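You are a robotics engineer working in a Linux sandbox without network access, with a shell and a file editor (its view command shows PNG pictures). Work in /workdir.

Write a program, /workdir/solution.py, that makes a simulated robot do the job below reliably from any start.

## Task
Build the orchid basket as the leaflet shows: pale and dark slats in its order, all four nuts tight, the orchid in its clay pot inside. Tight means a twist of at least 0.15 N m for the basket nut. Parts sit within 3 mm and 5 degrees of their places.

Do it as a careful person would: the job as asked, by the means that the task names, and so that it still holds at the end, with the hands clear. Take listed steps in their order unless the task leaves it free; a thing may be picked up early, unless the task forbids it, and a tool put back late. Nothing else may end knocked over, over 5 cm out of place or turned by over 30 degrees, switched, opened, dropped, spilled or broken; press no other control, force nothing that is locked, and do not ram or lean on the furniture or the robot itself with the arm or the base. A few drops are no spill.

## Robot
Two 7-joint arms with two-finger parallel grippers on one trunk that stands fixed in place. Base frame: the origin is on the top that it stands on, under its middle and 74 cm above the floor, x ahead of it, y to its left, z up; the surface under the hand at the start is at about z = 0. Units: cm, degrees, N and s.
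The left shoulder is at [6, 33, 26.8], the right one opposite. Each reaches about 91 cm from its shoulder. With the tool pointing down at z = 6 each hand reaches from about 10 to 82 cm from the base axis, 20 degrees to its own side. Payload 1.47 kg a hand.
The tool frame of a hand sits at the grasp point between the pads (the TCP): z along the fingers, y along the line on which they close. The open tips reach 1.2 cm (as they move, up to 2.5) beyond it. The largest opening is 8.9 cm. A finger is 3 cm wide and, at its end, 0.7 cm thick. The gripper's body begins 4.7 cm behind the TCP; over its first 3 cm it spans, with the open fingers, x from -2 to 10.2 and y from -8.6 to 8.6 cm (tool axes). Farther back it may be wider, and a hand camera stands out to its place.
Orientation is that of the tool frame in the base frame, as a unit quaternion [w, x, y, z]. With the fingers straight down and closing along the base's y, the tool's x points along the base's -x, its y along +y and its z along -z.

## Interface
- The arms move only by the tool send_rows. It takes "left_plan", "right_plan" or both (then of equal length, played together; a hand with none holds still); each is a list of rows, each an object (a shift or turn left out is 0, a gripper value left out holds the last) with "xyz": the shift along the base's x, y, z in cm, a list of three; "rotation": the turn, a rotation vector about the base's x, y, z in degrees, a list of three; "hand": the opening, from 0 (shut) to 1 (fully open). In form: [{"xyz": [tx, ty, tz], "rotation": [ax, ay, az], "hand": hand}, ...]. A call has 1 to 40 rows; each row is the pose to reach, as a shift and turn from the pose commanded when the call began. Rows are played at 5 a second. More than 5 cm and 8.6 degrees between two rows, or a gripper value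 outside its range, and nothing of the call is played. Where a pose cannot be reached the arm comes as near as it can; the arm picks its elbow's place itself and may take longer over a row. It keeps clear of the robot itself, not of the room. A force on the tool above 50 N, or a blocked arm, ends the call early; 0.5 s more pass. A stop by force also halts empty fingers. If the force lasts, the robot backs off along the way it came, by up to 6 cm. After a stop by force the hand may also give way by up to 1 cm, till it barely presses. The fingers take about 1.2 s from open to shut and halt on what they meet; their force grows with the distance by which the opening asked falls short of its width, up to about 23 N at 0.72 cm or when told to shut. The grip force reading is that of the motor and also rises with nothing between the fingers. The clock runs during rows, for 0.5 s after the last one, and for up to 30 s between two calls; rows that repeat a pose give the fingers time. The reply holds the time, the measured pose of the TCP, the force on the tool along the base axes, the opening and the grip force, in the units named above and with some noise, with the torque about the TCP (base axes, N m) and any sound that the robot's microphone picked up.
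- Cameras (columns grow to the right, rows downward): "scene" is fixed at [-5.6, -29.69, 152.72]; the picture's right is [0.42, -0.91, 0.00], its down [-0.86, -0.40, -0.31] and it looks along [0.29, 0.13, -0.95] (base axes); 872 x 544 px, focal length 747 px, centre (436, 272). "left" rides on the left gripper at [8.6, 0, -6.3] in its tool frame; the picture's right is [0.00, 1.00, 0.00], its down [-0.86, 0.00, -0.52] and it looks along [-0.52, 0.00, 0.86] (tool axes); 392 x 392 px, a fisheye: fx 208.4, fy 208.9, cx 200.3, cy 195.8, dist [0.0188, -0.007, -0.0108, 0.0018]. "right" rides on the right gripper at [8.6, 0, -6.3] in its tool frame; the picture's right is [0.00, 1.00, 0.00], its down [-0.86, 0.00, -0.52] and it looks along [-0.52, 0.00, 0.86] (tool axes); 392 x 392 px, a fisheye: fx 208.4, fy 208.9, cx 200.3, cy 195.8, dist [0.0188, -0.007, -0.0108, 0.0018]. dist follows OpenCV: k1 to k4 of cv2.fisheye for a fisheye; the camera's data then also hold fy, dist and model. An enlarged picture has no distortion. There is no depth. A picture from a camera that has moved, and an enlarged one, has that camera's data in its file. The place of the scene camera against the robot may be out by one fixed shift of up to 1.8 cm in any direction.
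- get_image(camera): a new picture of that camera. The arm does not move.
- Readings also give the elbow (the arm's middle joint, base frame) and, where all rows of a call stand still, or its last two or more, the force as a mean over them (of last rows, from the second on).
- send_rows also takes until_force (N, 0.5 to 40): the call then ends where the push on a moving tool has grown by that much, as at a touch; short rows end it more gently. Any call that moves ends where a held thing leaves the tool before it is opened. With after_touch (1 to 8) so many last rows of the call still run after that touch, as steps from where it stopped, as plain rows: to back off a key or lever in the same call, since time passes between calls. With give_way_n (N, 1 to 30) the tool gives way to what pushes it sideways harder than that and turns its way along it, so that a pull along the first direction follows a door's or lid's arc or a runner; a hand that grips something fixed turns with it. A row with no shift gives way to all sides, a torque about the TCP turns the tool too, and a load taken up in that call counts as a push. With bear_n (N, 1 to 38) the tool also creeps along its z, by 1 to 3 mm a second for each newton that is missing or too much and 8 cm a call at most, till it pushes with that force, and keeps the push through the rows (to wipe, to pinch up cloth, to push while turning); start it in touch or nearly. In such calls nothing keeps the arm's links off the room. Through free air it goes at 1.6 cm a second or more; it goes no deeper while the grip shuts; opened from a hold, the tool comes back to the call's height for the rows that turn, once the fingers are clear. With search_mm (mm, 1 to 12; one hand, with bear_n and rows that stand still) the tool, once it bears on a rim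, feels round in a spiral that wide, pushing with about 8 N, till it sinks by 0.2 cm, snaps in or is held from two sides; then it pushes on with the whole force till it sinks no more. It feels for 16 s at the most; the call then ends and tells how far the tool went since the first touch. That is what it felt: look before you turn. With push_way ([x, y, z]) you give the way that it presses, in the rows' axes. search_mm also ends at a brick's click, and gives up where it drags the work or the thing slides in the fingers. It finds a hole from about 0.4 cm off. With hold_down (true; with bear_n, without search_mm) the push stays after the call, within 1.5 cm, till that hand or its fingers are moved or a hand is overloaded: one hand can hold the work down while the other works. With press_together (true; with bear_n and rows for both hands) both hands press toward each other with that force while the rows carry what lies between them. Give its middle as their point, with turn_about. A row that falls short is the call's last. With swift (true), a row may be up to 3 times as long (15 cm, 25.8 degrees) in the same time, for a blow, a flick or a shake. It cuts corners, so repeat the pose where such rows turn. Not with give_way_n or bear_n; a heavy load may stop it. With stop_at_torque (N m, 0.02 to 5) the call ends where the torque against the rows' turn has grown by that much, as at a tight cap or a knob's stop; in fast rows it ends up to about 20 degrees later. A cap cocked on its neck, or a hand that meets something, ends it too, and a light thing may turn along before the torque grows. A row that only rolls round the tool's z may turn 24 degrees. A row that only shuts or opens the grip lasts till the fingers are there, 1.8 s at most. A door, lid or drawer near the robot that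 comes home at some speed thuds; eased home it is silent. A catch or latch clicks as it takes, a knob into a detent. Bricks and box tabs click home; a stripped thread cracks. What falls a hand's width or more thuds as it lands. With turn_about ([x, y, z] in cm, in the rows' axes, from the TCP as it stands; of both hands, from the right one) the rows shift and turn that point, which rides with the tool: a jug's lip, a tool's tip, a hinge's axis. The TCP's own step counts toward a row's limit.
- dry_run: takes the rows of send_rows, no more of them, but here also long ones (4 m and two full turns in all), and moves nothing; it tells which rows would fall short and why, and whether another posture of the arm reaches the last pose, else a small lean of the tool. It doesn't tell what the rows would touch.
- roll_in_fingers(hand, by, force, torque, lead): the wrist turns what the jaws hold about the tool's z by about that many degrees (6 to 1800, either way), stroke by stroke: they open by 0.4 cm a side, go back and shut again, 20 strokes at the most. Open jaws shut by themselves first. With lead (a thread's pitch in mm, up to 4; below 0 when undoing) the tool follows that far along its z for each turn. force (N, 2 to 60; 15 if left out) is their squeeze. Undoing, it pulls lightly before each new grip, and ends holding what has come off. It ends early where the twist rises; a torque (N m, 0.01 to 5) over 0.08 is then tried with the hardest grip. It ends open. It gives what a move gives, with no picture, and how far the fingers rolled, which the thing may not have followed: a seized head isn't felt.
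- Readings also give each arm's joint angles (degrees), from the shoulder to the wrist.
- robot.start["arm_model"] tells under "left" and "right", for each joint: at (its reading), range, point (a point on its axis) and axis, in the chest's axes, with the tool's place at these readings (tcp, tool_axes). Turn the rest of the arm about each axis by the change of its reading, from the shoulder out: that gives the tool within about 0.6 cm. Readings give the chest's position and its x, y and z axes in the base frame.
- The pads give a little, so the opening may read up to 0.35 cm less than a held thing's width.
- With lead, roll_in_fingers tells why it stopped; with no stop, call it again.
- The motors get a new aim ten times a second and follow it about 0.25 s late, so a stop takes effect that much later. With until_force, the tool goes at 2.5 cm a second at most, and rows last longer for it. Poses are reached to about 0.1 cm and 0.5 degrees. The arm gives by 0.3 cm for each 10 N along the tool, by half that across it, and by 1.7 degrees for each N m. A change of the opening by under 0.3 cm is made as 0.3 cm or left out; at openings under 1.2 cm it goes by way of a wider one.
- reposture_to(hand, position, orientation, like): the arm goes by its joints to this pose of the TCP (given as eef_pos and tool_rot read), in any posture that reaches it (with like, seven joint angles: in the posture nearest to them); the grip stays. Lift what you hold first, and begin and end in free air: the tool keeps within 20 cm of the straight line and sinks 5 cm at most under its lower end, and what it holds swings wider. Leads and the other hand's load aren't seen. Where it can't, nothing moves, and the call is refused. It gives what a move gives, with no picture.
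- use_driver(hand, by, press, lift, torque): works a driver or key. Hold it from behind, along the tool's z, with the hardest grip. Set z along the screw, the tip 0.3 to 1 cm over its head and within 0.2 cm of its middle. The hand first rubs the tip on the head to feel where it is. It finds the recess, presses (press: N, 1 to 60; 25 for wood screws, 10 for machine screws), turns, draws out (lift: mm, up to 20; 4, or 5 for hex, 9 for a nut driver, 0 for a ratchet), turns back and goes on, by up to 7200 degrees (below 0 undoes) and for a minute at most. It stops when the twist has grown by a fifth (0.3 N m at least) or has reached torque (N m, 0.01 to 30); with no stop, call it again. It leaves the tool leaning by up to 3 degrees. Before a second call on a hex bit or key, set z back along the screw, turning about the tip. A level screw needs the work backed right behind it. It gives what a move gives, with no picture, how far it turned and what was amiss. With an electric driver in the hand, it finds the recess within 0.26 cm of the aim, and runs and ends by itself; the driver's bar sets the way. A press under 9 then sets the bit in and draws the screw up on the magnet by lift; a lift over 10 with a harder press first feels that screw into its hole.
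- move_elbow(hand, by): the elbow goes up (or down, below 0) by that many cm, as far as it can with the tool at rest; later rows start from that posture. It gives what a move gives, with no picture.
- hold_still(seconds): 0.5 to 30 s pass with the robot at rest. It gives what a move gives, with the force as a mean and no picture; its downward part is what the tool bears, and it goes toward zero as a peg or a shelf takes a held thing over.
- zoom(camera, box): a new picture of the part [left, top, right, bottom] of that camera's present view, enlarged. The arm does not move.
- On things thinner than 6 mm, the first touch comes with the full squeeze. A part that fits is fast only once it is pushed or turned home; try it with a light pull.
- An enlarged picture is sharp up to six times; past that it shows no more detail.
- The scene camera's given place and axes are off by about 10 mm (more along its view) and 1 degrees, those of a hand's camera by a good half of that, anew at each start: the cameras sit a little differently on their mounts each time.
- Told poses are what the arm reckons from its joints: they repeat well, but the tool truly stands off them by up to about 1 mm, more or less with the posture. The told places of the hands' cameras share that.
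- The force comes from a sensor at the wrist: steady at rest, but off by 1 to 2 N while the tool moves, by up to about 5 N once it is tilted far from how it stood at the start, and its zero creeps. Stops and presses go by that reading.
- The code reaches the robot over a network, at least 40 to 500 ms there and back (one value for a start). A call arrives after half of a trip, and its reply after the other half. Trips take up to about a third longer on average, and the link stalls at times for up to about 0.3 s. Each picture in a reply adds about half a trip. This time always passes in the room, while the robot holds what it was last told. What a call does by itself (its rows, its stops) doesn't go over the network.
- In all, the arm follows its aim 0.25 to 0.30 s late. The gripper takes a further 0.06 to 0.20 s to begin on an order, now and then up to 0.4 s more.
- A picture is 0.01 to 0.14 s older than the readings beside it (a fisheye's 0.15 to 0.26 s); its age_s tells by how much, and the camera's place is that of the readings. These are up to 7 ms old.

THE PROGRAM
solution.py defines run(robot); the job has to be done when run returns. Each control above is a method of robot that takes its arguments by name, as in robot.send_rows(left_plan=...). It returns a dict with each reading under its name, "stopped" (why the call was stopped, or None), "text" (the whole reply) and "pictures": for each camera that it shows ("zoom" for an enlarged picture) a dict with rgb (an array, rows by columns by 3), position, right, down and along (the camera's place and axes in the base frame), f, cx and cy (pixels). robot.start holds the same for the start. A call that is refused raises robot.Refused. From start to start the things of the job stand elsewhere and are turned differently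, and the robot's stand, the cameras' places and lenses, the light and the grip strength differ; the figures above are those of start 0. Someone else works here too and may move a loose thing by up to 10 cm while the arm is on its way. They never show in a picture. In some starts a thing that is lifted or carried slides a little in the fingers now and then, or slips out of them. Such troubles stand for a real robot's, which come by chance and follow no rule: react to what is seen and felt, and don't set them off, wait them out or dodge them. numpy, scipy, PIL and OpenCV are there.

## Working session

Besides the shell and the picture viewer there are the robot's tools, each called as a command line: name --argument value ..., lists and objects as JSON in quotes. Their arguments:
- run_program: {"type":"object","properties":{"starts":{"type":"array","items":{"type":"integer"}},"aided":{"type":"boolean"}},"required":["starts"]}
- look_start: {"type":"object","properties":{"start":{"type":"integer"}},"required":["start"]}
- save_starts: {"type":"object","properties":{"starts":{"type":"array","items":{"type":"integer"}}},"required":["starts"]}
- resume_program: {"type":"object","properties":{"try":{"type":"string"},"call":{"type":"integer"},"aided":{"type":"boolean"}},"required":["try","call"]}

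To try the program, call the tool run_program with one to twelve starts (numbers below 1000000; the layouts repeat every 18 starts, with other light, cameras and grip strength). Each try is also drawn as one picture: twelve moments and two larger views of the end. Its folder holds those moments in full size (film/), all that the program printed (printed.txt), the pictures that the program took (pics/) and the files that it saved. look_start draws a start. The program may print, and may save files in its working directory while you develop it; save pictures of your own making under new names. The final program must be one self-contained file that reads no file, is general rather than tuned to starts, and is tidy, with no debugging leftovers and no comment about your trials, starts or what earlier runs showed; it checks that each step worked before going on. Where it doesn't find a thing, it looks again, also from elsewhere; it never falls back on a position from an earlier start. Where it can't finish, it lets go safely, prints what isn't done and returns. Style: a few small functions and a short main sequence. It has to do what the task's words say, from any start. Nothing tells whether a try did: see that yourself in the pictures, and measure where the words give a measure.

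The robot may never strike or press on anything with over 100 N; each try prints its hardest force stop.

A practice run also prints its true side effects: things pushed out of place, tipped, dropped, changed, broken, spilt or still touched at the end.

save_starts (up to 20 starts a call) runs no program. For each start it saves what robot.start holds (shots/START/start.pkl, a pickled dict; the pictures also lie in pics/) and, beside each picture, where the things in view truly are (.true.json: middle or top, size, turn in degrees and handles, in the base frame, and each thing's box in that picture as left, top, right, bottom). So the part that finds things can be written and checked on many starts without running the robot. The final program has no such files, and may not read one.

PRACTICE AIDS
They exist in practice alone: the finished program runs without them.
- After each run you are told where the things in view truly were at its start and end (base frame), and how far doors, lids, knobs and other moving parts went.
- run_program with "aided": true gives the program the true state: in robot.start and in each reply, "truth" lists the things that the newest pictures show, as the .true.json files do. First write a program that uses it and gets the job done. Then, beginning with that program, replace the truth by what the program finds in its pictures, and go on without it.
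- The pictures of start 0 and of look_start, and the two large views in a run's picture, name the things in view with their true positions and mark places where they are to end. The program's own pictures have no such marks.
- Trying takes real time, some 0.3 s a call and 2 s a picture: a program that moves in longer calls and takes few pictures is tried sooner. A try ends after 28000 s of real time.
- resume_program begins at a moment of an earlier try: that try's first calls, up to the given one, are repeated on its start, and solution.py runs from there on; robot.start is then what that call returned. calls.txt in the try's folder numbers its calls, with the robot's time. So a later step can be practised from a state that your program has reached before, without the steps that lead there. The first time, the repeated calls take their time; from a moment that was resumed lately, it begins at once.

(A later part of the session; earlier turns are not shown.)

run_program --starts '[26,36,40,42,43,46,48,49,52,53]' --aided true

```text
start 26: the program ran to its end; ended at 829 s after 333 calls; force stops 0; side effects: none; picture: runs/022_start26/film.png
truly, at the start (base frame, cm): basket floor middle [18.5, -11.9, 5.7], turned -92.0 degrees; clay pot middle [43.8, 6.7, 3.8], turned -90.0 degrees; orchid middle [45.1, 19.9, 10.5], turned -81.0 degrees; pale basket slat middle [25.2, 1.1, 0.6], turned -9.0 degrees; pale basket slat middle [30.1, 6.6, 0.6], turned 2.0 degrees; pale basket slat middle [26.2, 11.3, 0.6], turned -3.0 degrees; pale basket slat middle [19.7, 36.4, 0.6], turned -10.0 degrees; dark basket slat middle [36.3, -17.3, 0.6], turned -4.0 degrees; dark basket slat middle [32.4, -27.5, 0.6], turned 155.0 degrees; dark basket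 slat middle [46.8, -51.6, 0.6], turned -162.0 degrees; dark basket slat middle [31.6, -40.1, 0.6], turned 18.0 degrees; pale basket slat middle [29.3, 19.7, 0.6], turned 11.0 degrees; pale basket slat middle [28.1, 25.6, 0.6], turned 4.0 degrees; pale basket slat middle [24.6, -51.9, 0.6], turned -1.0 degrees; pale basket slat middle [24.3, -65.5, 0.6], turned -34.0 degrees; dark basket slat middle [28.0, -46.5, 0.6], turned 3.0 degrees
truly, at the end (base frame, cm): basket floor middle [18.5, -11.9, 5.7], turned -92.0 degrees; clay pot middle [25.4, -35.8, 2.5], turned 101.0 degrees; orchid middle [45.1, 19.9, 10.5], turned -81.0 degrees; pale basket slat middle [25.5, 1.0, 0.6], turned -34.0 degrees; pale basket slat middle [30.1, 6.6, 0.6], turned 2.0 degrees; pale basket slat middle [26.2, 11.3, 0.6], turned -3.0 degrees; pale basket slat middle [19.7, 36.4, 0.6], turned -10.0 degrees; dark basket slat middle [36.6, -15.8, 1.0], turned -5.0 degrees; dark basket slat middle [32.4, -27.4, 0.6], turned 156.0 degrees; dark basket slat middle [52.7, -67.6, 1.0], turned 176.0 degrees; dark basket slat middle [32.0, -40.4, 0.6], turned 16.0 degrees; pale basket slat middle [29.3, 19.7, 0.6], turned 11.0 degrees; pale basket slat middle [28.1, 25.6, 0.6], turned 4.0 degrees; pale basket slat middle [24.6, -51.9, 0.6], turned -1.0 degrees; pale basket slat middle [24.3, -65.5, 0.6], turned -34.0 degrees; dark basket slat middle [28.0, -46.5, 0.6], turned 3.0 degrees
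 557 #213 Not done pot no pot part could be picked up
 647 #247 Not done nut 'NoneType' object has no attribute 'arm'
max elbow y 40.69 side 49.07416746256398 cpu 229 {'reposture_to': 472, 'get_image': 0, 'zoom': 0, 'send_rows': 350, 'hold_still': 7}

start 36: the program ran to its end; ended at 666 s after 258 calls; force stops 0; side effects: none; picture: runs/022_start36/film.png
truly, at the start (base frame, cm): basket floor middle [36.0, -13.0, 5.7], turned -90.0 degrees; clay pot middle [44.6, 3.3, 3.8], turned -12.0 degrees; orchid middle [53.6, 20.1, 10.5], turned -62.0 degrees; pale basket slat middle [23.9, 0.2, 0.6], turned -13.0 degrees; pale basket slat middle [29.7, 7.2, 0.6], turned -3.0 degrees; pale basket slat middle [31.7, 13.2, 0.6], turned -178.0 degrees; pale basket slat middle [22.6, 37.9, 0.6], turned -85.0 degrees; dark basket slat middle [26.3, -26.7, 0.6], turned 2.0 degrees; dark basket slat middle [49.1, -15.1, 0.6], turned 96.0 degrees; dark basket slat middle [21.8, -37.8, 0.6], turned 30.0 degrees; dark basket slat middle [34.0, -65.4, 0.6], turned -147.0 degrees; pale basket slat middle [33.6, 18.9, 0.6], turned 3.0 degrees; pale basket slat middle [35.4, 25.3, 0.6], turned -6.0 degrees; pale basket slat middle [58.0, -45.5, 0.6], turned -65.0 degrees; pale basket slat middle [34.2, -57.3, 0.6], turned 1.0 degrees; dark basket slat middle [40.7, -42.6, 0.6], turned -60.0 degrees
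truly, at the end (base frame, cm): basket floor middle [36.0, -13.0, 5.7], turned -90.0 degrees; clay pot middle [36.0, -13.1, 5.5], turned -40.0 degrees; orchid middle [53.6, 20.1, 10.5], turned -62.0 degrees; pale basket slat middle [26.2, 16.1, 1.7], turned -25.0 degrees; pale basket slat middle [29.8, 7.3, 0.6], turned -3.0 degrees; pale basket slat middle [31.7, 13.2, 0.6], turned -178.0 degrees; pale basket slat middle [22.6, 37.9, 0.6], turned -85.0 degrees; dark basket slat middle [26.2, -26.8, 0.6], turned 2.0 degrees; dark basket slat middle [57.7, -14.4, 1.0], turned 91.0 degrees; dark basket slat middle [21.8, -37.8, 0.6], turned 30.0 degrees; dark basket slat middle [34.0, -65.4, 0.6], turned -147.0 degrees; pale basket slat middle [33.6, 18.9, 0.6], turned 3.0 degrees; pale basket slat middle [35.4, 25.3, 0.6], turned -6.0 degrees; pale basket slat middle [58.0, -45.5, 0.6], turned -65.0 degrees; pale basket slat middle [34.3, -56.6, 0.6], turned 3.0 degrees; dark basket slat middle [40.7, -42.6, 0.6], turned -60.0 degrees
pot ok 450.8
 484 #180 Not done nut 'NoneType' object has no attribute 'arm'
max elbow y 38.81 side 48.909071948686545 cpu 136 {'reposture_to': 303, 'get_image': 0, 'zoom': 0, 'send_rows': 356, 'hold_still': 7}

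start 40: the program ran to its end; ended at 557 s after 232 calls; force stops 0; side effects: none; picture: runs/022_start40/film.png
truly, at the start (base frame, cm): basket floor middle [19.0, -15.7, 5.7], turned 119.0 degrees; clay pot middle [43.8, 3.1, 3.8], turned 56.0 degrees; orchid middle [44.9, 16.7, 10.5], turned -109.0 degrees; pale basket slat middle [29.8, 0.2, 0.6], turned 7.0 degrees; pale basket slat middle [28.9, 7.1, 0.6], turned 2.0 degrees; pale basket slat middle [25.8, 11.9, 0.6], turned 1.0 degrees; pale basket slat middle [21.7, 16.2, 0.6], turned -5.0 degrees; dark basket slat middle [37.5, -20.8, 0.6], turned -95.0 degrees; dark basket slat middle [28.4, -35.8, 0.6], turned -3.0 degrees; dark basket slat middle [49.0, -35.7, 0.6], turned 178.0 degrees; dark basket slat middle [22.1, -41.4, 0.6], turned -1.0 degrees; pale basket slat middle [18.3, 22.3, 0.6], turned -2.0 degrees; pale basket slat middle [24.2, 35.6, 0.6], turned 150.0 degrees; pale basket slat middle [33.5, -51.8, 0.6], turned 3.0 degrees; pale basket slat middle [22.1, -60.8, 0.6], turned 168.0 degrees; dark basket slat middle [30.0, -46.0, 0.6], turned -6.0 degrees
truly, at the end (base frame, cm): 
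 324 #133 Not done pot no pot part could be picked up
 381 #152 Not done nut 'NoneType' object has no attribute 'arm'
max elbow y 37.98 side 48.91888979865159 cpu 178 {'reposture_to': 369, 'get_image': 0, 'zoom': 0, 'send_rows': 181, 'hold_still': 7}

start 42: the program ran to its end; ended at 592 s after 231 calls; force stops 0; side effects: none; picture: runs/022_start42/film.png
truly, at the start (base frame, cm): basket floor middle [36.0, -13.0, 5.7], turned -90.0 degrees; clay pot middle [48.1, 4.3, 3.8], turned -51.0 degrees; orchid middle [49.0, 19.2, 10.5], turned -89.0 degrees; pale basket slat middle [28.0, -0.2, 0.6], turned -7.0 degrees; pale basket slat middle [32.5, 5.4, 0.6], turned 3.0 degrees; pale basket slat middle [24.1, 10.6, 0.6], turned 7.0 degrees; pale basket slat middle [26.9, 17.8, 0.6], turned 20.0 degrees; dark basket slat middle [40.3, -31.5, 0.6], turned 4.0 degrees; dark basket slat middle [20.4, -18.1, 0.6], turned 67.0 degrees; dark basket slat middle [32.3, -38.4, 0.6], turned 7.0 degrees; dark basket slat middle [34.0, -46.7, 0.6], turned 11.0 degrees; pale basket slat middle [34.2, 31.0, 0.6], turned 177.0 degrees; pale basket slat middle [31.5, 25.5, 0.6], turned 8.0 degrees; pale basket slat middle [32.0, -53.1, 0.6], turned 1.0 degrees; pale basket slat middle [28.1, -61.2, 0.6], turned 10.0 degrees; dark basket slat middle [46.0, -45.6, 0.6], turned 83.0 degrees
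truly, at the end (base frame, cm): basket floor middle [36.0, -13.0, 5.7], turned -90.0 degrees; clay pot middle [48.3, 3.9, 3.8], turned -44.0 degrees; orchid middle [49.0, 19.2, 10.5], turned -89.0 degrees; pale basket slat middle [28.0, -0.2, 0.6], turned -7.0 degrees; pale basket slat middle [32.5, 5.4, 0.6], turned 3.0 degrees; pale basket slat middle [24.1, 10.6, 0.6], turned 7.0 degrees; pale basket slat middle [26.9, 17.8, 0.6], turned 20.0 degrees; dark basket slat middle [40.3, -31.5, 0.6], turned 3.0 degrees; dark basket slat middle [20.4, -18.1, 0.6], turned 67.0 degrees; dark basket slat middle [32.3, -38.4, 0.6], turned 7.0 degrees; dark basket slat middle [33.8, -45.3, 1.0], turned 29.0 degrees; pale basket slat middle [34.2, 31.0, 0.6], turned 177.0 degrees; pale basket slat middle [31.5, 25.5, 0.6], turned 8.0 degrees; pale basket slat middle [32.0, -53.6, 0.6], turned -4.0 degrees; pale basket slat middle [27.9, -60.6, 0.6], turned 2.0 degrees; dark basket slat middle [46.0, -45.6, 0.6], turned 83.0 degrees
 365 #138 Not done pot no pot part could be picked up
 419 #157 Not done nut 'NoneType' object has no attribute 'arm'
max elbow y 37.8 side 48.69915034426014 cpu 188 {'reposture_to': 387, 'get_image': 0, 'zoom': 0, 'send_rows': 197, 'hold_still': 7}

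start 43: the program ran to its end; ended at 563 s after 244 calls; force stops 0; side effects: none; picture: runs/022_start43/film.png
truly, at the start (base frame, cm): basket floor middle [31.5, 23.4, 5.7], turned 106.0 degrees; clay pot middle [30.1, 44.0, 3.8], turned 173.0 degrees; orchid middle [45.0, 53.5, 10.5], turned -90.0 degrees; pale basket slat middle [20.4, 37.4, 0.6], turned 4.0 degrees; pale basket slat middle [57.4, 56.9, 0.6], turned -67.0 degrees; pale basket slat middle [49.0, 33.1, 0.6], turned 89.0 degrees; pale basket slat middle [26.6, 51.0, 0.6], turned 1.0 degrees; dark basket slat middle [25.9, 8.4, 0.6], turned -10.0 degrees; dark basket slat middle [23.9, 2.7, 0.6], turned -2.0 degrees; dark basket slat middle [29.0, -2.0, 0.6], turned -1.0 degrees; dark basket slat middle [29.0, -7.0, 0.6], turned 1.0 degrees; pale basket slat middle [32.4, 74.1, 0.6], turned 156.0 degrees; pale basket slat middle [30.6, 61.3, 0.6], turned 152.0 degrees; pale basket slat middle [35.0, -14.2, 0.6], turned 162.0 degrees; pale basket slat middle [37.3, -30.9, 0.6], turned -160.0 degrees; dark basket slat middle [12.3, -12.2, 0.6], turned 0.0 degrees
truly, at the end (base frame, cm): basket floor middle [31.5, 23.4, 5.7], turned 106.0 degrees; clay pot middle [31.4, 23.3, 5.5], turned -90.0 degrees; orchid middle [45.0, 53.5, 10.5], turned -90.0 degrees; pale basket slat middle [20.4, 37.4, 0.6], turned 4.0 degrees; pale basket slat middle [57.4, 56.9, 0.6], turned -67.0 degrees; pale basket slat middle [49.0, 33.1, 0.6], turned 89.0 degrees; pale basket slat middle [26.7, 52.2, 1.0], turned -19.0 degrees; dark basket slat middle [26.8, 8.4, 0.6], turned -9.0 degrees; dark basket slat middle [23.9, 2.7, 0.6], turned -2.0 degrees; dark basket slat middle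 [29.0, -2.0, 0.6], turned -1.0 degrees; dark basket slat middle [29.0, -7.0, 0.6], turned 1.0 degrees; pale basket slat middle [32.7, 74.8, 0.6], turned 157.0 degrees; pale basket slat middle [30.8, 61.1, 1.0], turned 138.0 degrees; pale basket slat middle [35.0, -14.2, 0.6], turned 162.0 degrees; pale basket slat middle [37.3, -30.9, 0.6], turned -160.0 degrees; dark basket slat middle [12.3, -12.2, 0.6], turned 0.0 degrees
pot ok 224.2
nut ok 360.3
max elbow y 49.59 side 83.86481466190818 cpu 109 {'reposture_to': 212, 'get_image': 0, 'zoom': 0, 'send_rows': 344, 'hold_still': 6}

start 46: the program ran to its end; ended at 441 s after 185 calls; force stops 0; side effects: none; picture: runs/022_start46/film.png
truly, at the start (base frame, cm): basket floor middle [34.6, -18.6, 5.7], turned 171.0 degrees; clay pot middle [43.4, -3.2, 3.8], turned -171.0 degrees; orchid middle [53.5, 20.0, 10.5], turned -97.0 degrees; pale basket slat middle [26.6, -2.5, 0.6], turned 156.0 degrees; pale basket slat middle [35.9, 6.9, 0.6], turned -1.0 degrees; pale basket slat middle [34.0, 11.4, 0.6], turned -5.0 degrees; pale basket slat middle [34.0, 16.0, 0.6], turned 1.0 degrees; dark basket slat middle [49.7, -3.8, 0.6], turned -90.0 degrees; dark basket slat middle [27.9, -33.2, 0.6], turned -175.0 degrees; dark basket slat middle [28.6, -49.5, 0.6], turned 175.0 degrees; dark basket slat middle [27.9, -41.9, 0.6], turned -174.0 degrees; pale basket slat middle [23.2, 20.6, 0.6], turned 2.0 degrees; pale basket slat middle [31.4, 29.8, 0.6], turned 2.0 degrees; pale basket slat middle [30.8, -63.6, 0.6], turned -170.0 degrees; pale basket slat middle [36.8, -56.3, 0.6], turned -13.0 degrees; dark basket slat middle [56.6, -46.3, 0.6], turned 9.0 degrees
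truly, at the end (base frame, cm): basket floor middle [34.6, -18.6, 5.7], turned 171.0 degrees; clay pot middle [34.7, -18.5, 5.5], turned -136.0 degrees; orchid middle [53.5, 20.0, 10.5], turned -97.0 degrees; pale basket slat middle [26.4, -3.1, 0.6], turned 161.0 degrees; pale basket slat middle [35.9, 6.9, 0.6], turned -1.0 degrees; pale basket slat middle [34.0, 11.4, 0.6], turned -5.0 degrees; pale basket slat middle [34.0, 16.0, 0.6], turned 1.0 degrees; dark basket slat middle [49.2, -3.7, 0.6], turned -82.0 degrees; dark basket slat middle [27.9, -33.2, 0.6], turned -175.0 degrees; dark basket slat middle [28.6, -49.5, 0.6], turned 175.0 degrees; dark basket slat middle [27.9, -41.9, 0.6], turned -174.0 degrees; pale basket slat middle [23.2, 20.6, 0.6], turned 2.0 degrees; pale basket slat middle [31.4, 29.8, 0.6], turned 2.0 degrees; pale basket slat middle [30.7, -63.0, 0.6], turned -165.0 degrees; pale basket slat middle [36.8, -56.3, 0.6], turned -13.0 degrees; dark basket slat middle [55.8, -40.2, 0.6], turned 19.0 degrees
pot ok 244.3
 273 #107 Not done nut 'NoneType' object has no attribute 'arm'
max elbow y 39.5 side 48.72016751112199 cpu 85 {'reposture_to': 169, 'get_image': 0, 'zoom': 0, 'send_rows': 265, 'hold_still': 7}

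start 48: the program ran to its end; ended at 847 s after 348 calls; force stops 0; side effects: none; picture: runs/022_start48/film.png
truly, at the start (base frame, cm): basket floor middle [28.2, -10.7, 5.7], turned -90.0 degrees; clay pot middle [50.1, 14.2, 3.8], turned 69.0 degrees; orchid middle [48.8, 28.0, 10.5], turned -75.0 degrees; pale basket slat middle [27.9, 11.6, 0.6], turned 4.0 degrees; pale basket slat middle [21.1, 3.6, 0.6], turned -5.0 degrees; pale basket slat middle [32.5, 22.8, 0.6], turned -30.0 degrees; pale basket slat middle [30.1, 49.3, 0.6], turned -175.0 degrees; dark basket slat middle [41.1, -10.1, 0.6], turned 80.0 degrees; dark basket slat middle [33.9, -23.1, 0.6], turned 3.0 degrees; dark basket slat middle [47.1, -26.2, 0.6], turned 93.0 degrees; dark basket slat middle [25.6, -29.2, 0.6], turned 5.0 degrees; pale basket slat middle [30.8, 30.5, 0.6], turned -1.0 degrees; pale basket slat middle [23.8, 37.9, 0.6], turned 16.0 degrees; pale basket slat middle [55.3, -35.2, 0.6], turned -120.0 degrees; pale basket slat middle [39.3, -43.2, 0.6], turned -171.0 degrees; dark basket slat middle [19.9, -37.8, 0.6], turned 165.0 degrees
truly, at the end (base frame, cm): basket floor middle [28.2, -10.7, 5.7], turned -90.0 degrees; clay pot middle [44.0, 7.2, 3.8], turned 76.0 degrees; orchid middle [48.8, 28.0, 10.5], turned -75.0 degrees; pale basket slat middle [27.9, 11.6, 0.6], turned 4.0 degrees; pale basket slat middle [20.8, 4.3, 1.0], turned -38.0 degrees; pale basket slat middle [32.5, 22.8, 0.6], turned -30.0 degrees; pale basket slat middle [30.1, 49.3, 0.6], turned -175.0 degrees; dark basket slat middle [40.8, -9.7, 0.6], turned 92.0 degrees; dark basket slat middle [33.9, -23.1, 0.6], turned 3.0 degrees; dark basket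 slat middle [47.1, -26.2, 0.6], turned 93.0 degrees; dark basket slat middle [25.6, -29.2, 0.6], turned 5.0 degrees; pale basket slat middle [30.8, 30.5, 0.6], turned -1.0 degrees; pale basket slat middle [23.8, 37.9, 0.6], turned 16.0 degrees; pale basket slat middle [55.3, -35.2, 0.6], turned -120.0 degrees; pale basket slat middle [39.3, -43.2, 0.6], turned -171.0 degrees; dark basket slat middle [19.9, -37.8, 0.6], turned 165.0 degrees
 656 #253 Not done pot no pot part could be picked up
 685 #265 Not done nut 'NoneType' object has no attribute 'arm'
max elbow y 38.59 side 58.96848839618479 cpu 145 {'reposture_to': 324, 'get_image': 0, 'zoom': 0, 'send_rows': 517, 'hold_still': 6}

start 49: the program ran to its end; ended at 1442 s after 533 calls; force stops 0; side effects: none; picture: runs/022_start49/film.png
truly, at the start (base frame, cm): basket floor middle [25.9, -10.7, 5.7], turned 176.0 degrees; clay pot middle [44.4, -3.6, 3.8], turned -13.0 degrees; orchid middle [55.2, 22.5, 10.5], turned -66.0 degrees; pale basket slat middle [36.9, 5.6, 0.6], turned -12.0 degrees; pale basket slat middle [34.1, 11.6, 0.6], turned 3.0 degrees; pale basket slat middle [34.0, 16.0, 0.6], turned -1.0 degrees; pale basket slat middle [34.3, 21.2, 0.6], turned -5.0 degrees; dark basket slat middle [29.0, -25.7, 0.6], turned 161.0 degrees; dark basket slat middle [47.4, -24.7, 0.6], turned -78.0 degrees; dark basket slat middle [32.5, -32.8, 0.6], turned 1.0 degrees; dark basket slat middle [33.4, -37.2, 0.6], turned -2.0 degrees; pale basket slat middle [24.9, 28.2, 0.6], turned -15.0 degrees; pale basket slat middle [23.5, 38.4, 0.6], turned 157.0 degrees; pale basket slat middle [26.4, -47.2, 0.6], turned -180.0 degrees; pale basket slat middle [27.6, -60.0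, 0.6], turned 80.0 degrees; dark basket slat middle [32.9, -43.0, 0.6], turned -4.0 degrees
truly, at the end (base frame, cm): basket floor middle [25.9, -10.7, 5.7], turned 176.0 degrees; clay pot middle [26.0, -10.6, 5.5], turned 101.0 degrees; orchid middle [55.2, 22.5, 10.5], turned -66.0 degrees; pale basket slat middle [37.2, 6.0, 0.6], turned -8.0 degrees; pale basket slat middle [34.1, 11.6, 0.6], turned 3.0 degrees; pale basket slat middle [34.0, 16.0, 0.6], turned -1.0 degrees; pale basket slat middle [34.3, 21.2, 0.6], turned -5.0 degrees; dark basket slat middle [30.5, -23.4, 0.6], turned 156.0 degrees; dark basket slat middle [47.4, -24.7, 0.6], turned -78.0 degrees; dark basket slat middle [32.5, -32.8, 0.6], turned 1.0 degrees; dark basket slat middle [33.4, -37.2, 0.6], turned -2.0 degrees; pale basket slat middle [24.9, 28.2, 0.6], turned -15.0 degrees; pale basket slat middle [23.5, 38.4, 0.6], turned 157.0 degrees; pale basket slat middle [26.4, -47.2, 0.6], turned -180.0 degrees; pale basket slat middle [26.9, -60.0, 0.6], turned 83.0 degrees; dark basket slat middle [32.9, -43.0, 0.6], turned -4.0 degrees
pot ok 257.8
1263 #453 Not done nut no nut part could be picked up
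max elbow y 38.8 side 54.137481756331844 cpu 211 {'reposture_to': 673, 'get_image': 0, 'zoom': 0, 'send_rows': 761, 'hold_still': 7}

start 52: the program ran to its end; ended at 605 s after 264 calls; force stops 0; side effects: none; picture: runs/022_start52/film.png
truly, at the start (base frame, cm): basket floor middle [34.0, -11.4, 5.7], turned 1.0 degrees; clay pot middle [59.7, 15.5, 3.8], turned 107.0 degrees; orchid middle [49.6, 16.8, 10.5], turned -81.0 degrees; pale basket slat middle [40.3, 1.2, 0.6], turned 7.0 degrees; pale basket slat middle [31.7, 6.8, 0.6], turned -3.0 degrees; pale basket slat middle [32.4, 11.7, 0.6], turned -1.0 degrees; pale basket slat middle [34.6, 16.1, 0.6], turned -3.0 degrees; dark basket slat middle [52.3, -17.9, 0.6], turned -117.0 degrees; dark basket slat middle [21.2, -27.5, 0.6], turned -11.0 degrees; dark basket slat middle [34.7, -34.4, 0.6], turned -1.0 degrees; dark basket slat middle [54.5, -44.5, 0.6], turned 102.0 degrees; pale basket slat middle [34.3, 25.2, 0.6], turned -4.0 degrees; pale basket slat middle [45.8, 34.2, 0.6], turned 41.0 degrees; pale basket slat middle [32.2, -54.5, 0.6], turned -3.0 degrees; pale basket slat middle [32.7, -65.2, 0.6], turned -66.0 degrees; dark basket slat middle [29.8, -43.7, 0.6], turned 11.0 degrees
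truly, at the end (base frame, cm): basket floor middle [34.0, -11.4, 5.7], turned 1.0 degrees; clay pot middle [59.7, 15.9, 3.8], turned 106.0 degrees; orchid middle [49.6, 16.8, 10.5], turned -81.0 degrees; pale basket slat middle [51.0, -5.8, 0.6], turned -83.0 degrees; pale basket slat middle [31.7, 6.8, 0.6], turned -3.0 degrees; pale basket slat middle [32.4, 11.7, 0.6], turned -1.0 degrees; pale basket slat middle [34.6, 16.1, 0.6], turned -3.0 degrees; dark basket slat middle [52.4, -18.0, 0.6], turned -118.0 degrees; dark basket slat middle [21.2, -27.5, 0.6], turned -11.0 degrees; dark basket slat middle [34.7, -34.4, 0.6], turned -1.0 degrees; dark basket slat middle [54.5, -44.5, 0.6], turned 102.0 degrees; pale basket slat middle [34.3, 25.2, 0.6], turned -4.0 degrees; pale basket slat middle [45.8, 34.2, 0.6], turned 41.0 degrees; pale basket slat middle [32.2, -54.5, 0.6], turned -3.0 degrees; pale basket slat middle [32.7, -65.2, 0.6], turned -66.0 degrees; dark basket slat middle [29.9, -43.8, 0.6], turned 10.0 degrees
 307 #132 Not done pot no pot part could be picked up
 388 #164 Not done nut 'NoneType' object has no attribute 'arm'
max elbow y 37.89 side 48.873690431043755 cpu 193 {'reposture_to': 364, 'get_image': 0, 'zoom': 0, 'send_rows': 235, 'hold_still': 6}

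start 53: the program ran to its end; ended at 788 s after 326 calls; force stops 0; side effects: none; picture: runs/022_start53/film.png
truly, at the start (base frame, cm): basket floor middle [31.9, 22.9, 5.7], turned 165.0 degrees; clay pot middle [47.5, 27.6, 3.8], turned -88.0 degrees; orchid middle [46.6, 53.5, 10.5], turned -98.0 degrees; pale basket slat middle [31.0, 35.6, 0.6], turned 1.0 degrees; pale basket slat middle [39.8, 42.1, 0.6], turned 1.0 degrees; pale basket slat middle [29.0, 46.0, 0.6], turned -1.0 degrees; pale basket slat middle [22.5, 49.6, 0.6], turned 0.0 degrees; dark basket slat middle [25.8, 7.5, 0.6], turned 5.0 degrees; dark basket slat middle [25.5, 2.4, 0.6], turned -5.0 degrees; dark basket slat middle [26.6, -2.6, 0.6], turned -2.0 degrees; dark basket slat middle [31.7, -6.8, 0.6], turned 1.0 degrees; pale basket slat middle [17.8, 57.8, 0.6], turned -8.0 degrees; pale basket slat middle [19.5, 74.6, 0.6], turned 157.0 degrees; pale basket slat middle [21.8, -29.5, 0.6], turned 47.0 degrees; pale basket slat middle [28.4, -19.2, 0.6], turned -175.0 degrees; dark basket slat middle [18.5, -11.8, 0.6], turned -7.0 degrees
truly, at the end (base frame, cm): basket floor middle [31.9, 22.9, 5.7], turned 165.0 degrees; clay pot middle [32.0, 22.8, 5.5], turned -176.0 degrees; orchid middle [46.6, 53.5, 10.5], turned -98.0 degrees; pale basket slat middle [34.5, 35.3, 0.6], turned 9.0 degrees; pale basket slat middle [39.8, 42.1, 0.6], turned 1.0 degrees; pale basket slat middle [29.0, 46.0, 0.6], turned -1.0 degrees; pale basket slat middle [22.5, 49.6, 0.6], turned 0.0 degrees; dark basket slat middle [25.6, 7.8, 0.6], turned 1.0 degrees; dark basket slat middle [25.5, 2.4, 0.6], turned -5.0 degrees; dark basket slat middle [26.6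, -2.6, 0.6], turned -2.0 degrees; dark basket slat middle [31.7, -6.8, 0.6], turned 1.0 degrees; pale basket slat middle [17.8, 57.8, 0.6], turned -8.0 degrees; pale basket slat middle [19.5, 74.6, 0.6], turned 157.0 degrees; pale basket slat middle [21.8, -29.5, 0.6], turned 47.0 degrees; pale basket slat middle [28.4, -19.2, 0.6], turned -175.0 degrees; dark basket slat middle [18.5, -11.8, 0.6], turned -7.0 degrees
pot ok 227.7
 614 #242 Not done nut no nut part could be picked up
max elbow y 51.89 side 83.8673889933552 cpu 224 {'reposture_to': 422, 'get_image': 0, 'zoom': 0, 'send_rows': 360, 'hold_still': 6}
```

```bash
cd /workdir; for s in 26 36 40 42 43; do echo == $s; grep -v "basket \|mount\|grain" runs/022_start$s/notes.txt | cut -c1-200 | awk 'NR>1' | head -42; done
```

```text
== 26
 126 #50    pick pot right [43.81  6.48  7.45] yaw -90.00 tw -136.25 hold 0.42 -12.00 cost 29.75 w 5.76 True 
 132 #51 topple #51 right [ 46.04 -37.13  29.46] yaw 44.0 lean 71.9 tw 50 el [ -0.  -29.   55.7] F [ 0.4  0.2 -0.3] w 5.76
 143 #52 low True #52 right [ 45.96 -37.08   4.53] yaw 44.0 lean 71.9 tw 50 el [ 19.39 -42.21  51.71] F [ 0.3  0.2 -0.1] w 5.76
 150 #56 toppled [Thing(kind='pot on its side', place=array([ 47.96, -35.07,   0.  ]), yaw=np.float64(220.0), score=np.float32(0.8701169))]
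 182 #67    pick pot on its side right [ 45.83 -36.81   3.5 ] yaw -140.00 tw -134.55 hold 2.87 -5.00 cost 34.05 w 5.73 False 
 182 #67    put down pot [ 24.  -33.1   0. ] 60.00 80.00
 184 #68 REFUSED right [ 23.02 -34.81  29.5 ] 60.00 80.00 it found no way there; nothing moved
 197 #71    at [ 0.04  0.12 -0.1 ] True
 210 #81    not there Thing(kind='pot', place=array([ 24. , -33.1,   0. ]), yaw=360.0, score=1.0)
 240 #92    pick pot on its side right [ 36.56 -36.64   3.5 ] yaw -30.00 tw -23.22 hold 2.87 -5.00 cost 34.60 w 5.73 False 
 240 #92    put down pot [ 24.  -33.1   0. ] 60.00 80.00
 240 #92 REFUSED right [ 23.02 -34.81  29.5 ] 60.00 80.00 it found no way there; nothing moved
 251 #94    at [ 0.05 -0.01 -0.3 ] True
 257 #98    not there Thing(kind='pot', place=array([ 24. , -33.1,   0. ]), yaw=330.0, score=1.0)
 288 #108    pick pot on its side right [ 41.17 -35.56   3.5 ] yaw -10.00 tw -5.86 hold 2.87 -5.00 cost 33.84 w 5.70 False 
 288 #108    put down pot [ 24.  -33.1   0. ] 60.00 80.00
 291 #109 REFUSED right [ 23.02 -34.81  29.5 ] 60.00 80.00 it found no way there; nothing moved
 302 #112    at [ 0.04 -0.26  7.3 ] True
 305 #114 REFUSED right [ 22.01 -40.92  29.55] 24.89 37.18 it found no way there; nothing moved
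 319 #119    lies otherwise Thing(kind='pot on its side', place=array([ 25.41, -35.82,   0.  ]), yaw=np.float64(180.0), score=np.float32(0.87010765))
 319 #119    no plan Thing(kind='pot', place=array([ 24. , -33.1,   0. ]), yaw=390.0, score=1.0)
 319 #119    survey [Thing(kind='pot on its side', place=array([ 25.41, -35.82,   0.  ]), yaw=np.float64(180.0), score=np.float32(0.87010765))]
 386 #147    no plan Thing(kind='pot', place=array([ 26.17, -35.73,   0.  ]), yaw=330.0, score=np.float32(0.79492044))
 386 #147    survey [Thing(kind='pot on its side', place=array([ 25.48, -35.71,   0.  ]), yaw=np.float64(190.0), score=np.float32(0.80718136))]
 480 #184    survey [Thing(kind='pot on its side', place=array([ 25.29, -35.82,   0.  ]), yaw=np.float64(180.0), score=np.float32(0.7786525))]
 557 #213 Not done pot no pot part could be picked up
 589 #224    nut nut 0.02 0.93
 600 #229    pick nut right [32.89 -8.63  3.25] yaw 30.00 tw -12.21 hold 0.42 -12.00 cost 32.17 w 2.50 False 
 600 #229    put down nut [36.   -9.04  0.  ] 30.00 -12.00
 612 #232    at [ 0.04 -0.02 -0.06] True
 637 #242    nut nut 0.02 0.93
 647 #247    pick nut left [36.11 -8.9   3.  ] yaw -60.00 tw -5.70 hold 0.00 0.00 cost 20.61 w 2.50 True 
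 647 #247 no topple spot -50
 647 #247 no topple spot -25.00
 647 #247 no topple spot -12.50
 647 #247 no topple spot -6.25
 647 #247 no topple spot -3.12
 647 #247 Not done nut 'NoneType' object has no attribute 'arm'
 647 #247    put down nut [36.11 -8.9   0.  ] 300.00 0.00
 658 #249    at [ 0.04 -0.05  0.04] True
 694 #265    pick pale left [22.43  1.6   2.7 ] yaw -9.11 tw 53.28 hold -2.80 0.00 cost 9.69 w 1.98 True 
 703 #272 dropped pale 8 (array([-0.38,  0.01,  0.  ]), np.float64(1.1126823485549266), np.float32(0.94764584), True)
== 36
 119 #46    pick pot right [44.48  3.16  7.2 ] yaw 30.00 tw -13.22 hold 0.00 0.00 cost 20.87 w 5.60 True 
 124 #48 topple #48 right [ 29.99 -45.25  29.51] yaw 23.0 lean 72.0 tw 50 el [  3.   -14.09  49.58] F [-0.1  0.2 -1. ] w 5.60
 136 #49 low True #49 right [ 30.03 -45.25   4.47] yaw 22.9 lean 72.2 tw 50 el [-17.4  -44.5   41.11] F [ 0.1 -0.1 -0.9] w 5.60
 146 #54 toppled [Thing(kind='pot on its side', place=array([ 32.14, -44.33,   0.  ]), yaw=np.float64(200.0), score=np.float32(0.8255264))]
 167 #59    lies otherwise Thing(kind='pot on its side', place=array([ 32.1 , -44.34,   0.  ]), yaw=np.float64(210.0), score=np.float32(0.8349885))
 194 #69    pick pot on its side right [ 29.57 -45.4    3.5 ] yaw -160.00 tw -132.25 hold 2.87 -5.00 cost 33.84 w 5.57 False 
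 194 #69    put down pot [48.   4.7  0. ] 300.00 80.00
 197 #70 REFUSED right [47.02  6.4  29.5 ] -60.00 80.00 it found no way there; nothing moved
 210 #72    at [0.06 0.04 0.45] True
 217 #76    not there Thing(kind='pot', place=array([48. ,  4.7,  0. ]), yaw=360.0, score=1.0)
 241 #83    measure [ 51.59 -29.02   7.5 ] 0.43
 241 #83    not measured Thing(kind='pot', place=array([ 51.47, -25.79,   0.  ]), yaw=0.0, score=np.float32(0.6078337))
 247 #87    not there Thing(kind='pot on its side', place=array([ 50.93, -29.03,   0.  ]), yaw=np.float64(270.0), score=np.float32(0.8568832))
 247 #87    survey []
 334 #117    lies otherwise Thing(kind='pot on its side', place=array([ 50.91, -29.17,   0.  ]), yaw=np.float64(270.0), score=np.float32(0.90213764))
 368 #130    pick pot on its side right [ 50.9  -32.81   4.17] yaw 90.00 tw 89.76 hold 3.99 40.00 cost 42.33 w 5.68 False 
 368 #130    put down pot [48.    4.79  0.  ] 300.00 -45.00
 384 #135    at [0.02 0.02 1.64] True
 410 #147    measure [48.04  5.01  7.5 ] 0.63
 422 #152    pick pot left [48.04  5.01  7.2 ] yaw -30.00 tw 3.65 hold 0.00 0.00 cost 21.29 w 5.63 True 
 444 #162    pot seated [ 0.07 -0.06 -0.03]
 450 #167    pot is at [(array([ 0.07, -0.19,  0.  ]), np.float32(0.99617946))]
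 473 #175    nut nut 0.01 0.97
 484 #180    pick nut right [ 45.88 -29.75   3.  ] yaw 0.00 tw -4.66 hold 0.00 0.00 cost 20.08 w 2.44 True 
 484 #180 no topple spot -50
 484 #180 no topple spot -25.00
 484 #180 no topple spot -12.50
 484 #180 no topple spot -6.25
 484 #180 no topple spot -3.12
 484 #180 Not done nut 'NoneType' object has no attribute 'arm'
 484 #180    put down nut [ 45.88 -29.75   0.  ] 0.00 0.00
 496 #182    at [0.07 0.01 0.  ] True
 531 #196    pick pale right [ 34.27 -57.32   2.7 ] yaw 0.89 tw 41.61 hold 0.00 0.00 cost 20.64 w 1.99 True 
 540 #203 dropped pale 8 (array([-0.11,  0.68,  0.  ]), np.float64(3.11138197598504), np.float32(0.9442511), True)
 572 #213    pick dark right [ 49.1  -15.18   2.7 ] yaw 96.05 tw 73.58 hold 0.00 0.00 cost 8.46 w 1.99 True 
 580 #220 dropped dark 14 (array([-22.92, -11.57,   0.  ]), np.float64(87.95057406258422), np.float32(0.922422), True)
 613 #230    pick pale right [23.92  0.05  2.7 ] yaw -13.43 tw -74.98 hold 0.00 0.00 cost 20.92 w 1.99 True 
 620 #237 dropped pale 20 (array([5.89, 7.15, 0.  ]), np.float64(9.425529351215744), np.float32(0.9473392), True)
 649 #247    pick dark right [ 27.85 -26.77   2.7 ] yaw 1.60 tw -14.32 hold 1.50 0.00 cost 22.09 w 1.99 True 
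 656 #254 dropped dark 24 (array([-0.07, -0.19,  0.  ]), np.float64(-1.5987260852040208), np.float32(0.9742153), True)
== 40
 112 #44    pick pot right [43.84  2.9   7.45] yaw -90.00 tw -133.48 hold 0.42 -12.00 cost 29.72 w 5.74 True 
 112 #44 no topple spot 0
 112 #44    survey []
 181 #72    not there Thing(kind='pot', place=array([ 19.37, -38.1 ,   0.  ]), yaw=330.0, score=np.float32(0.6938204))
 181 #72    survey [Thing(kind='pot', place=array([  8.66, -25.27,   0.  ]), yaw=0.0, score=np.float32(0.6838728))]
 258 #104    survey [Thing(kind='pot', place=array([  7.68, -22.55,   0.  ]), yaw=0.0, score=np.float32(0.6548876))]
 324 #133 Not done pot no pot part could be picked up
 324 #133    put down pot [43.84  3.31  0.  ] 270.00 -12.00
 344 #137    at [-0.01 -0.04  0.17] True
 370 #147    nut nut 0.01 0.87
 381 #152    pick nut right [ 45.25 -26.13   3.  ] yaw 0.00 tw -9.91 hold 0.00 0.00 cost 20.26 w 2.39 True 
 381 #152 no topple spot 0
 381 #152 Not done nut 'NoneType' object has no attribute 'arm'
 381 #152    put down nut [ 45.25 -26.13   0.  ] 0.00 0.00
 392 #154    at [ 0.08 -0.01  0.  ] True
 431 #171    pick pale right [28.28 -0.01  2.7 ] yaw 6.83 tw -49.11 hold -1.50 0.00 cost 21.45 w 2.01 True 
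 439 #178 dropped pale 8 (array([ 0.27, -0.63,  0.  ]), np.float64(9.165846864316606), np.float32(0.9545109), True)
 468 #187    pick dark right [ 37.37 -20.71   2.7 ] yaw 84.48 tw 63.11 hold 0.00 0.00 cost 21.19 w 2.01 True 
 475 #194 dropped dark 14 (array([ 5.81, -0.27,  0.  ]), np.float64(-4.48154330500256), np.float32(0.94436085), True)
 506 #205    pick pale right [ 33.46 -51.68   2.7 ] yaw 3.02 tw 37.27 hold 0.00 0.00 cost 21.62 w 2.01 True 
 513 #212 dropped pale 20 (array([ -0.04, -14.09,   0.  ]), np.float64(8.979995618158767), np.float32(0.8951451), True)
 542 #222    pick dark right [ 43.38 -21.13   2.7 ] yaw 80.35 tw 62.74 hold 0.00 0.00 cost 20.91 w 2.01 True 
 549 #229 dropped dark 24 (array([-0.14, -0.16,  0.  ]), np.float64(-4.347678204387677), np.float32(0.96218073), True)
== 42
 114 #42    pick pot left [48.04  4.39  7.2 ] yaw -90.00 tw -55.77 hold 0.00 0.00 cost 24.05 w 5.68 True 
 114 #42 no topple spot -50
 114 #42 no topple spot -25.00
 114 #42 no topple spot -12.50
 114 #42 no topple spot -6.25
 114 #42 no topple spot -3.12
 114 #42    survey []
 183 #68    not there Thing(kind='pot', place=array([18.95, 29.84,  0.  ]), yaw=0.0, score=np.float32(0.69171274))
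 183 #68    survey []
 269 #102    not there Thing(kind='pot', place=array([27.29,  5.29,  0.  ]), yaw=30.0, score=np.float32(0.68866324))
 269 #102    survey []
 358 #136    not there Thing(kind='pot', place=array([31.32, 35.6 ,  0.  ]), yaw=0.0, score=np.float32(0.70846903))
 365 #138    not there Thing(kind='pot', place=array([18.11, 30.66,  0.  ]), yaw=0.0, score=np.float32(0.6914959))
 365 #138 Not done pot no pot part could be picked up
 365 #138    put down pot [48.04  4.39  0.  ] 270.00 0.00
 384 #142    at [ 0.06 -0.09 -0.02] True
 407 #151    nut nut 0.01 0.97
 419 #157    pick nut right [ 45.5  -58.55   3.  ] yaw -30.00 tw 2.90 hold 0.00 0.00 cost 20.43 w 2.49 True 
 419 #157 no topple spot 50
 419 #157 no topple spot 25.00
 419 #157 no topple spot 12.50
 419 #157 no topple spot 6.25
 419 #157 no topple spot 3.12
 419 #157 Not done nut 'NoneType' object has no attribute 'arm'
 419 #157    put down nut [ 45.5  -58.55   0.  ] 330.00 0.00
 431 #159    at [ 0.02  0.05 -0.11] True
 462 #172    pick pale right [ 31.98 -53.05   2.7 ] yaw 0.47 tw 38.13 hold 0.00 0.00 cost 20.84 w 2.00 True 
 471 #179 dropped pale 8 (array([-0.21, -0.43,  0.  ]), np.float64(-4.465795803949391), np.float32(0.94333696), True)
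 503 #189    pick dark right [ 40.28 -31.45   2.7 ] yaw 3.93 tw 1.33 hold 0.00 0.00 cost 20.66 w 2.00 True 
 511 #196 dropped dark 14 (array([-0.06,  0.02,  0.  ]), np.float64(0.06810467577059853), np.float32(0.99495137), True)
 543 #207    pick pale right [ 28.04 -61.22   2.7 ] yaw 9.51 tw 61.52 hold 0.00 0.00 cost 20.87 w 2.00 True 
 550 #214 dropped pale 20 (array([-0.31,  0.73,  0.  ]), np.float64(-5.506089338080088), np.float32(0.9449085), True)
 578 #223    pick dark right [ 33.99 -46.65   2.7 ] yaw 10.64 tw 36.63 hold 0.00 0.00 cost 20.93 w 2.00 True 
 584 #229 dropped dark 24 (array([-0.63,  1.22,  0.  ]), np.float64(17.355613712439165), np.float32(0.8985053), False)
== 43
 109 #46    pick pot left [29.97 43.9   7.2 ] yaw 30.00 tw 5.58 hold 0.00 0.00 cost 21.32 w 5.67 True 
 114 #48 topple #48 left [48.06 12.91 29.52] yaw 54.6 lean 71.9 tw 80 el [11.6  24.98 54.9 ] F [ 0.2 -3.1  0.5] w 5.67
 125 #49 low True #49 left [47.94 12.93  4.44] yaw 54.3 lean 71.9 tw 80 el [19.5  14.78 46.11] F [-0.1 -3.   0.6] w 5.67
 131 #53 toppled [Thing(kind='pot on its side', place=array([49.46, 14.76,  0.  ]), yaw=np.float64(230.0), score=np.float32(0.85030705))]
 161 #65    pick pot on its side left [48.2  12.41  3.5 ] yaw -120.00 tw -93.99 hold 2.87 -5.00 cost 33.81 w 5.59 False 
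 161 #65    put down pot [36.   40.93  0.  ] 300.00 80.00
 175 #68    at [0.07 0.03 0.48] True
 191 #75    measure [35.62 42.4   7.5 ] 0.70
 201 #80    pick pot left [35.62 42.4   7.2 ] yaw -30.00 tw -47.58 hold 0.00 0.00 cost 21.36 w 5.56 True 
 219 #91    pot seated [ 0.02  0.   -0.01]
 224 #96    pot is at [(array([-0.08,  0.05,  0.  ]), np.float32(0.9939761))]
 240 #102    nut nut 0.01 1.00
 250 #108    pick nut left [40.45 10.3   3.  ] yaw -30.00 tw 3.40 hold 0.00 0.00 cost 20.30 w 2.48 True 
 255 #110 topple #110 left [35.96 44.95 25.03] yaw -58.2 lean 72.0 tw -80 el [ 6.39 34.4  56.47] F [ 1.5 -0.2 -2.3] w 2.48
 265 #111 low True #111 left [36.09 44.91  2.72] yaw -58.2 lean 72.0 tw -80 el [16.09 49.59 49.4 ] F [ 1.5 -0.1 -2.4] w 2.48
 272 #115 toppled [Thing(kind='nut', place=array([36.32, 43.37,  0.  ]), yaw=0.0, score=np.float32(0.8371682))]
 287 #119    nut nut 0.05 0.60
 287 #119 first Thing(kind='nut', place=array([35.97, 43.89,  0.  ]), yaw=90.0, score=np.float32(0.9032475))
 304 #124    nut lying Thing(kind='nut on its side', place=array([36.19, 43.51,  0.  ]), yaw=np.float64(120.0), score=np.float32(0.9002618))
 304 #124    lies otherwise Thing(kind='nut on its side', place=array([36.19, 43.51,  0.  ]), yaw=np.float64(120.0), score=np.float32(0.9002618))
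 318 #128    nut nut 0.06 0.63
 318 #128    lies otherwise Thing(kind='nut', place=array([35.71, 44.15,  0.  ]), yaw=np.float64(120.0), score=np.float32(0.9002618))
 330 #132    nut lying Thing(kind='nut on its side', place=array([36.07, 43.45,  0.  ]), yaw=np.float64(120.0), score=np.float32(0.9224564))
 330 #132    lies otherwise Thing(kind='nut on its side', place=array([36.07, 43.45,  0.  ]), yaw=np.float64(120.0), score=np.float32(0.9224564))
 347 #138    nut nut 0.02 0.67
 360 #145    pick nut left [35.63 44.09  3.  ] yaw 150.00 tw 129.50 hold 0.00 0.00 cost 23.05 w 2.65 True 
 360 #145    put down nut [35.63 44.09  0.  ] 150.00 0.00
 371 #147    at [-0.02  0.01  0.02] True
 401 #161 STOP 161 send_rows stopped in row 4 (left hand): the held thing left the tool; the commanded pose is now the measured one [26.6, 50.8, 9.73] [24.4, -31.49, 33.97]
 403 #162    pick pale left [26.62 50.84  2.7 ] yaw -0.59 tw -41.44 hold 0.00 0.00 cost 21.46 w 0.00 True LOST
 433 #175    pick pale left [32.42 74.14  2.7 ] yaw -24.53 tw -81.82 hold 0.00 0.00 cost 21.69 w 2.00 True 
 440 #182 dropped pale 8 (array([0.17, 0.6 , 0.  ]), np.float64(0.5341770866286879), np.float32(0.9654173), True)
 472 #194    pick dark right [28.76  7.88  2.7 ] yaw 169.81 tw 108.92 hold -2.80 0.00 cost 11.49 w 2.00 True 
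 479 #201 dropped dark 14 (array([0.59, 0.04, 0.  ]), np.float64(-1.8071752211498335), np.float32(0.9868369), True)
 513 #216    pick pale left [30.56 61.35  2.7 ] yaw 151.56 tw 102.47 hold 0.00 0.00 cost 21.69 w 2.00 True 
 519 #223 dropped pale 20 (array([-3.98, -9.45,  0.  ]), np.float64(8.43993960053973), np.float32(0.83678013), False)
 547 #233    pick dark left [28.16  8.14  2.7 ] yaw -10.12 tw 38.18 hold 1.50 0.00 cost 14.09 w 2.00 True 
 553 #240 dropped dark 24 (array([-0.03,  0.16,  0.  ]), np.float64(2.1220075129669453), np.float32(0.9881409), True)
```

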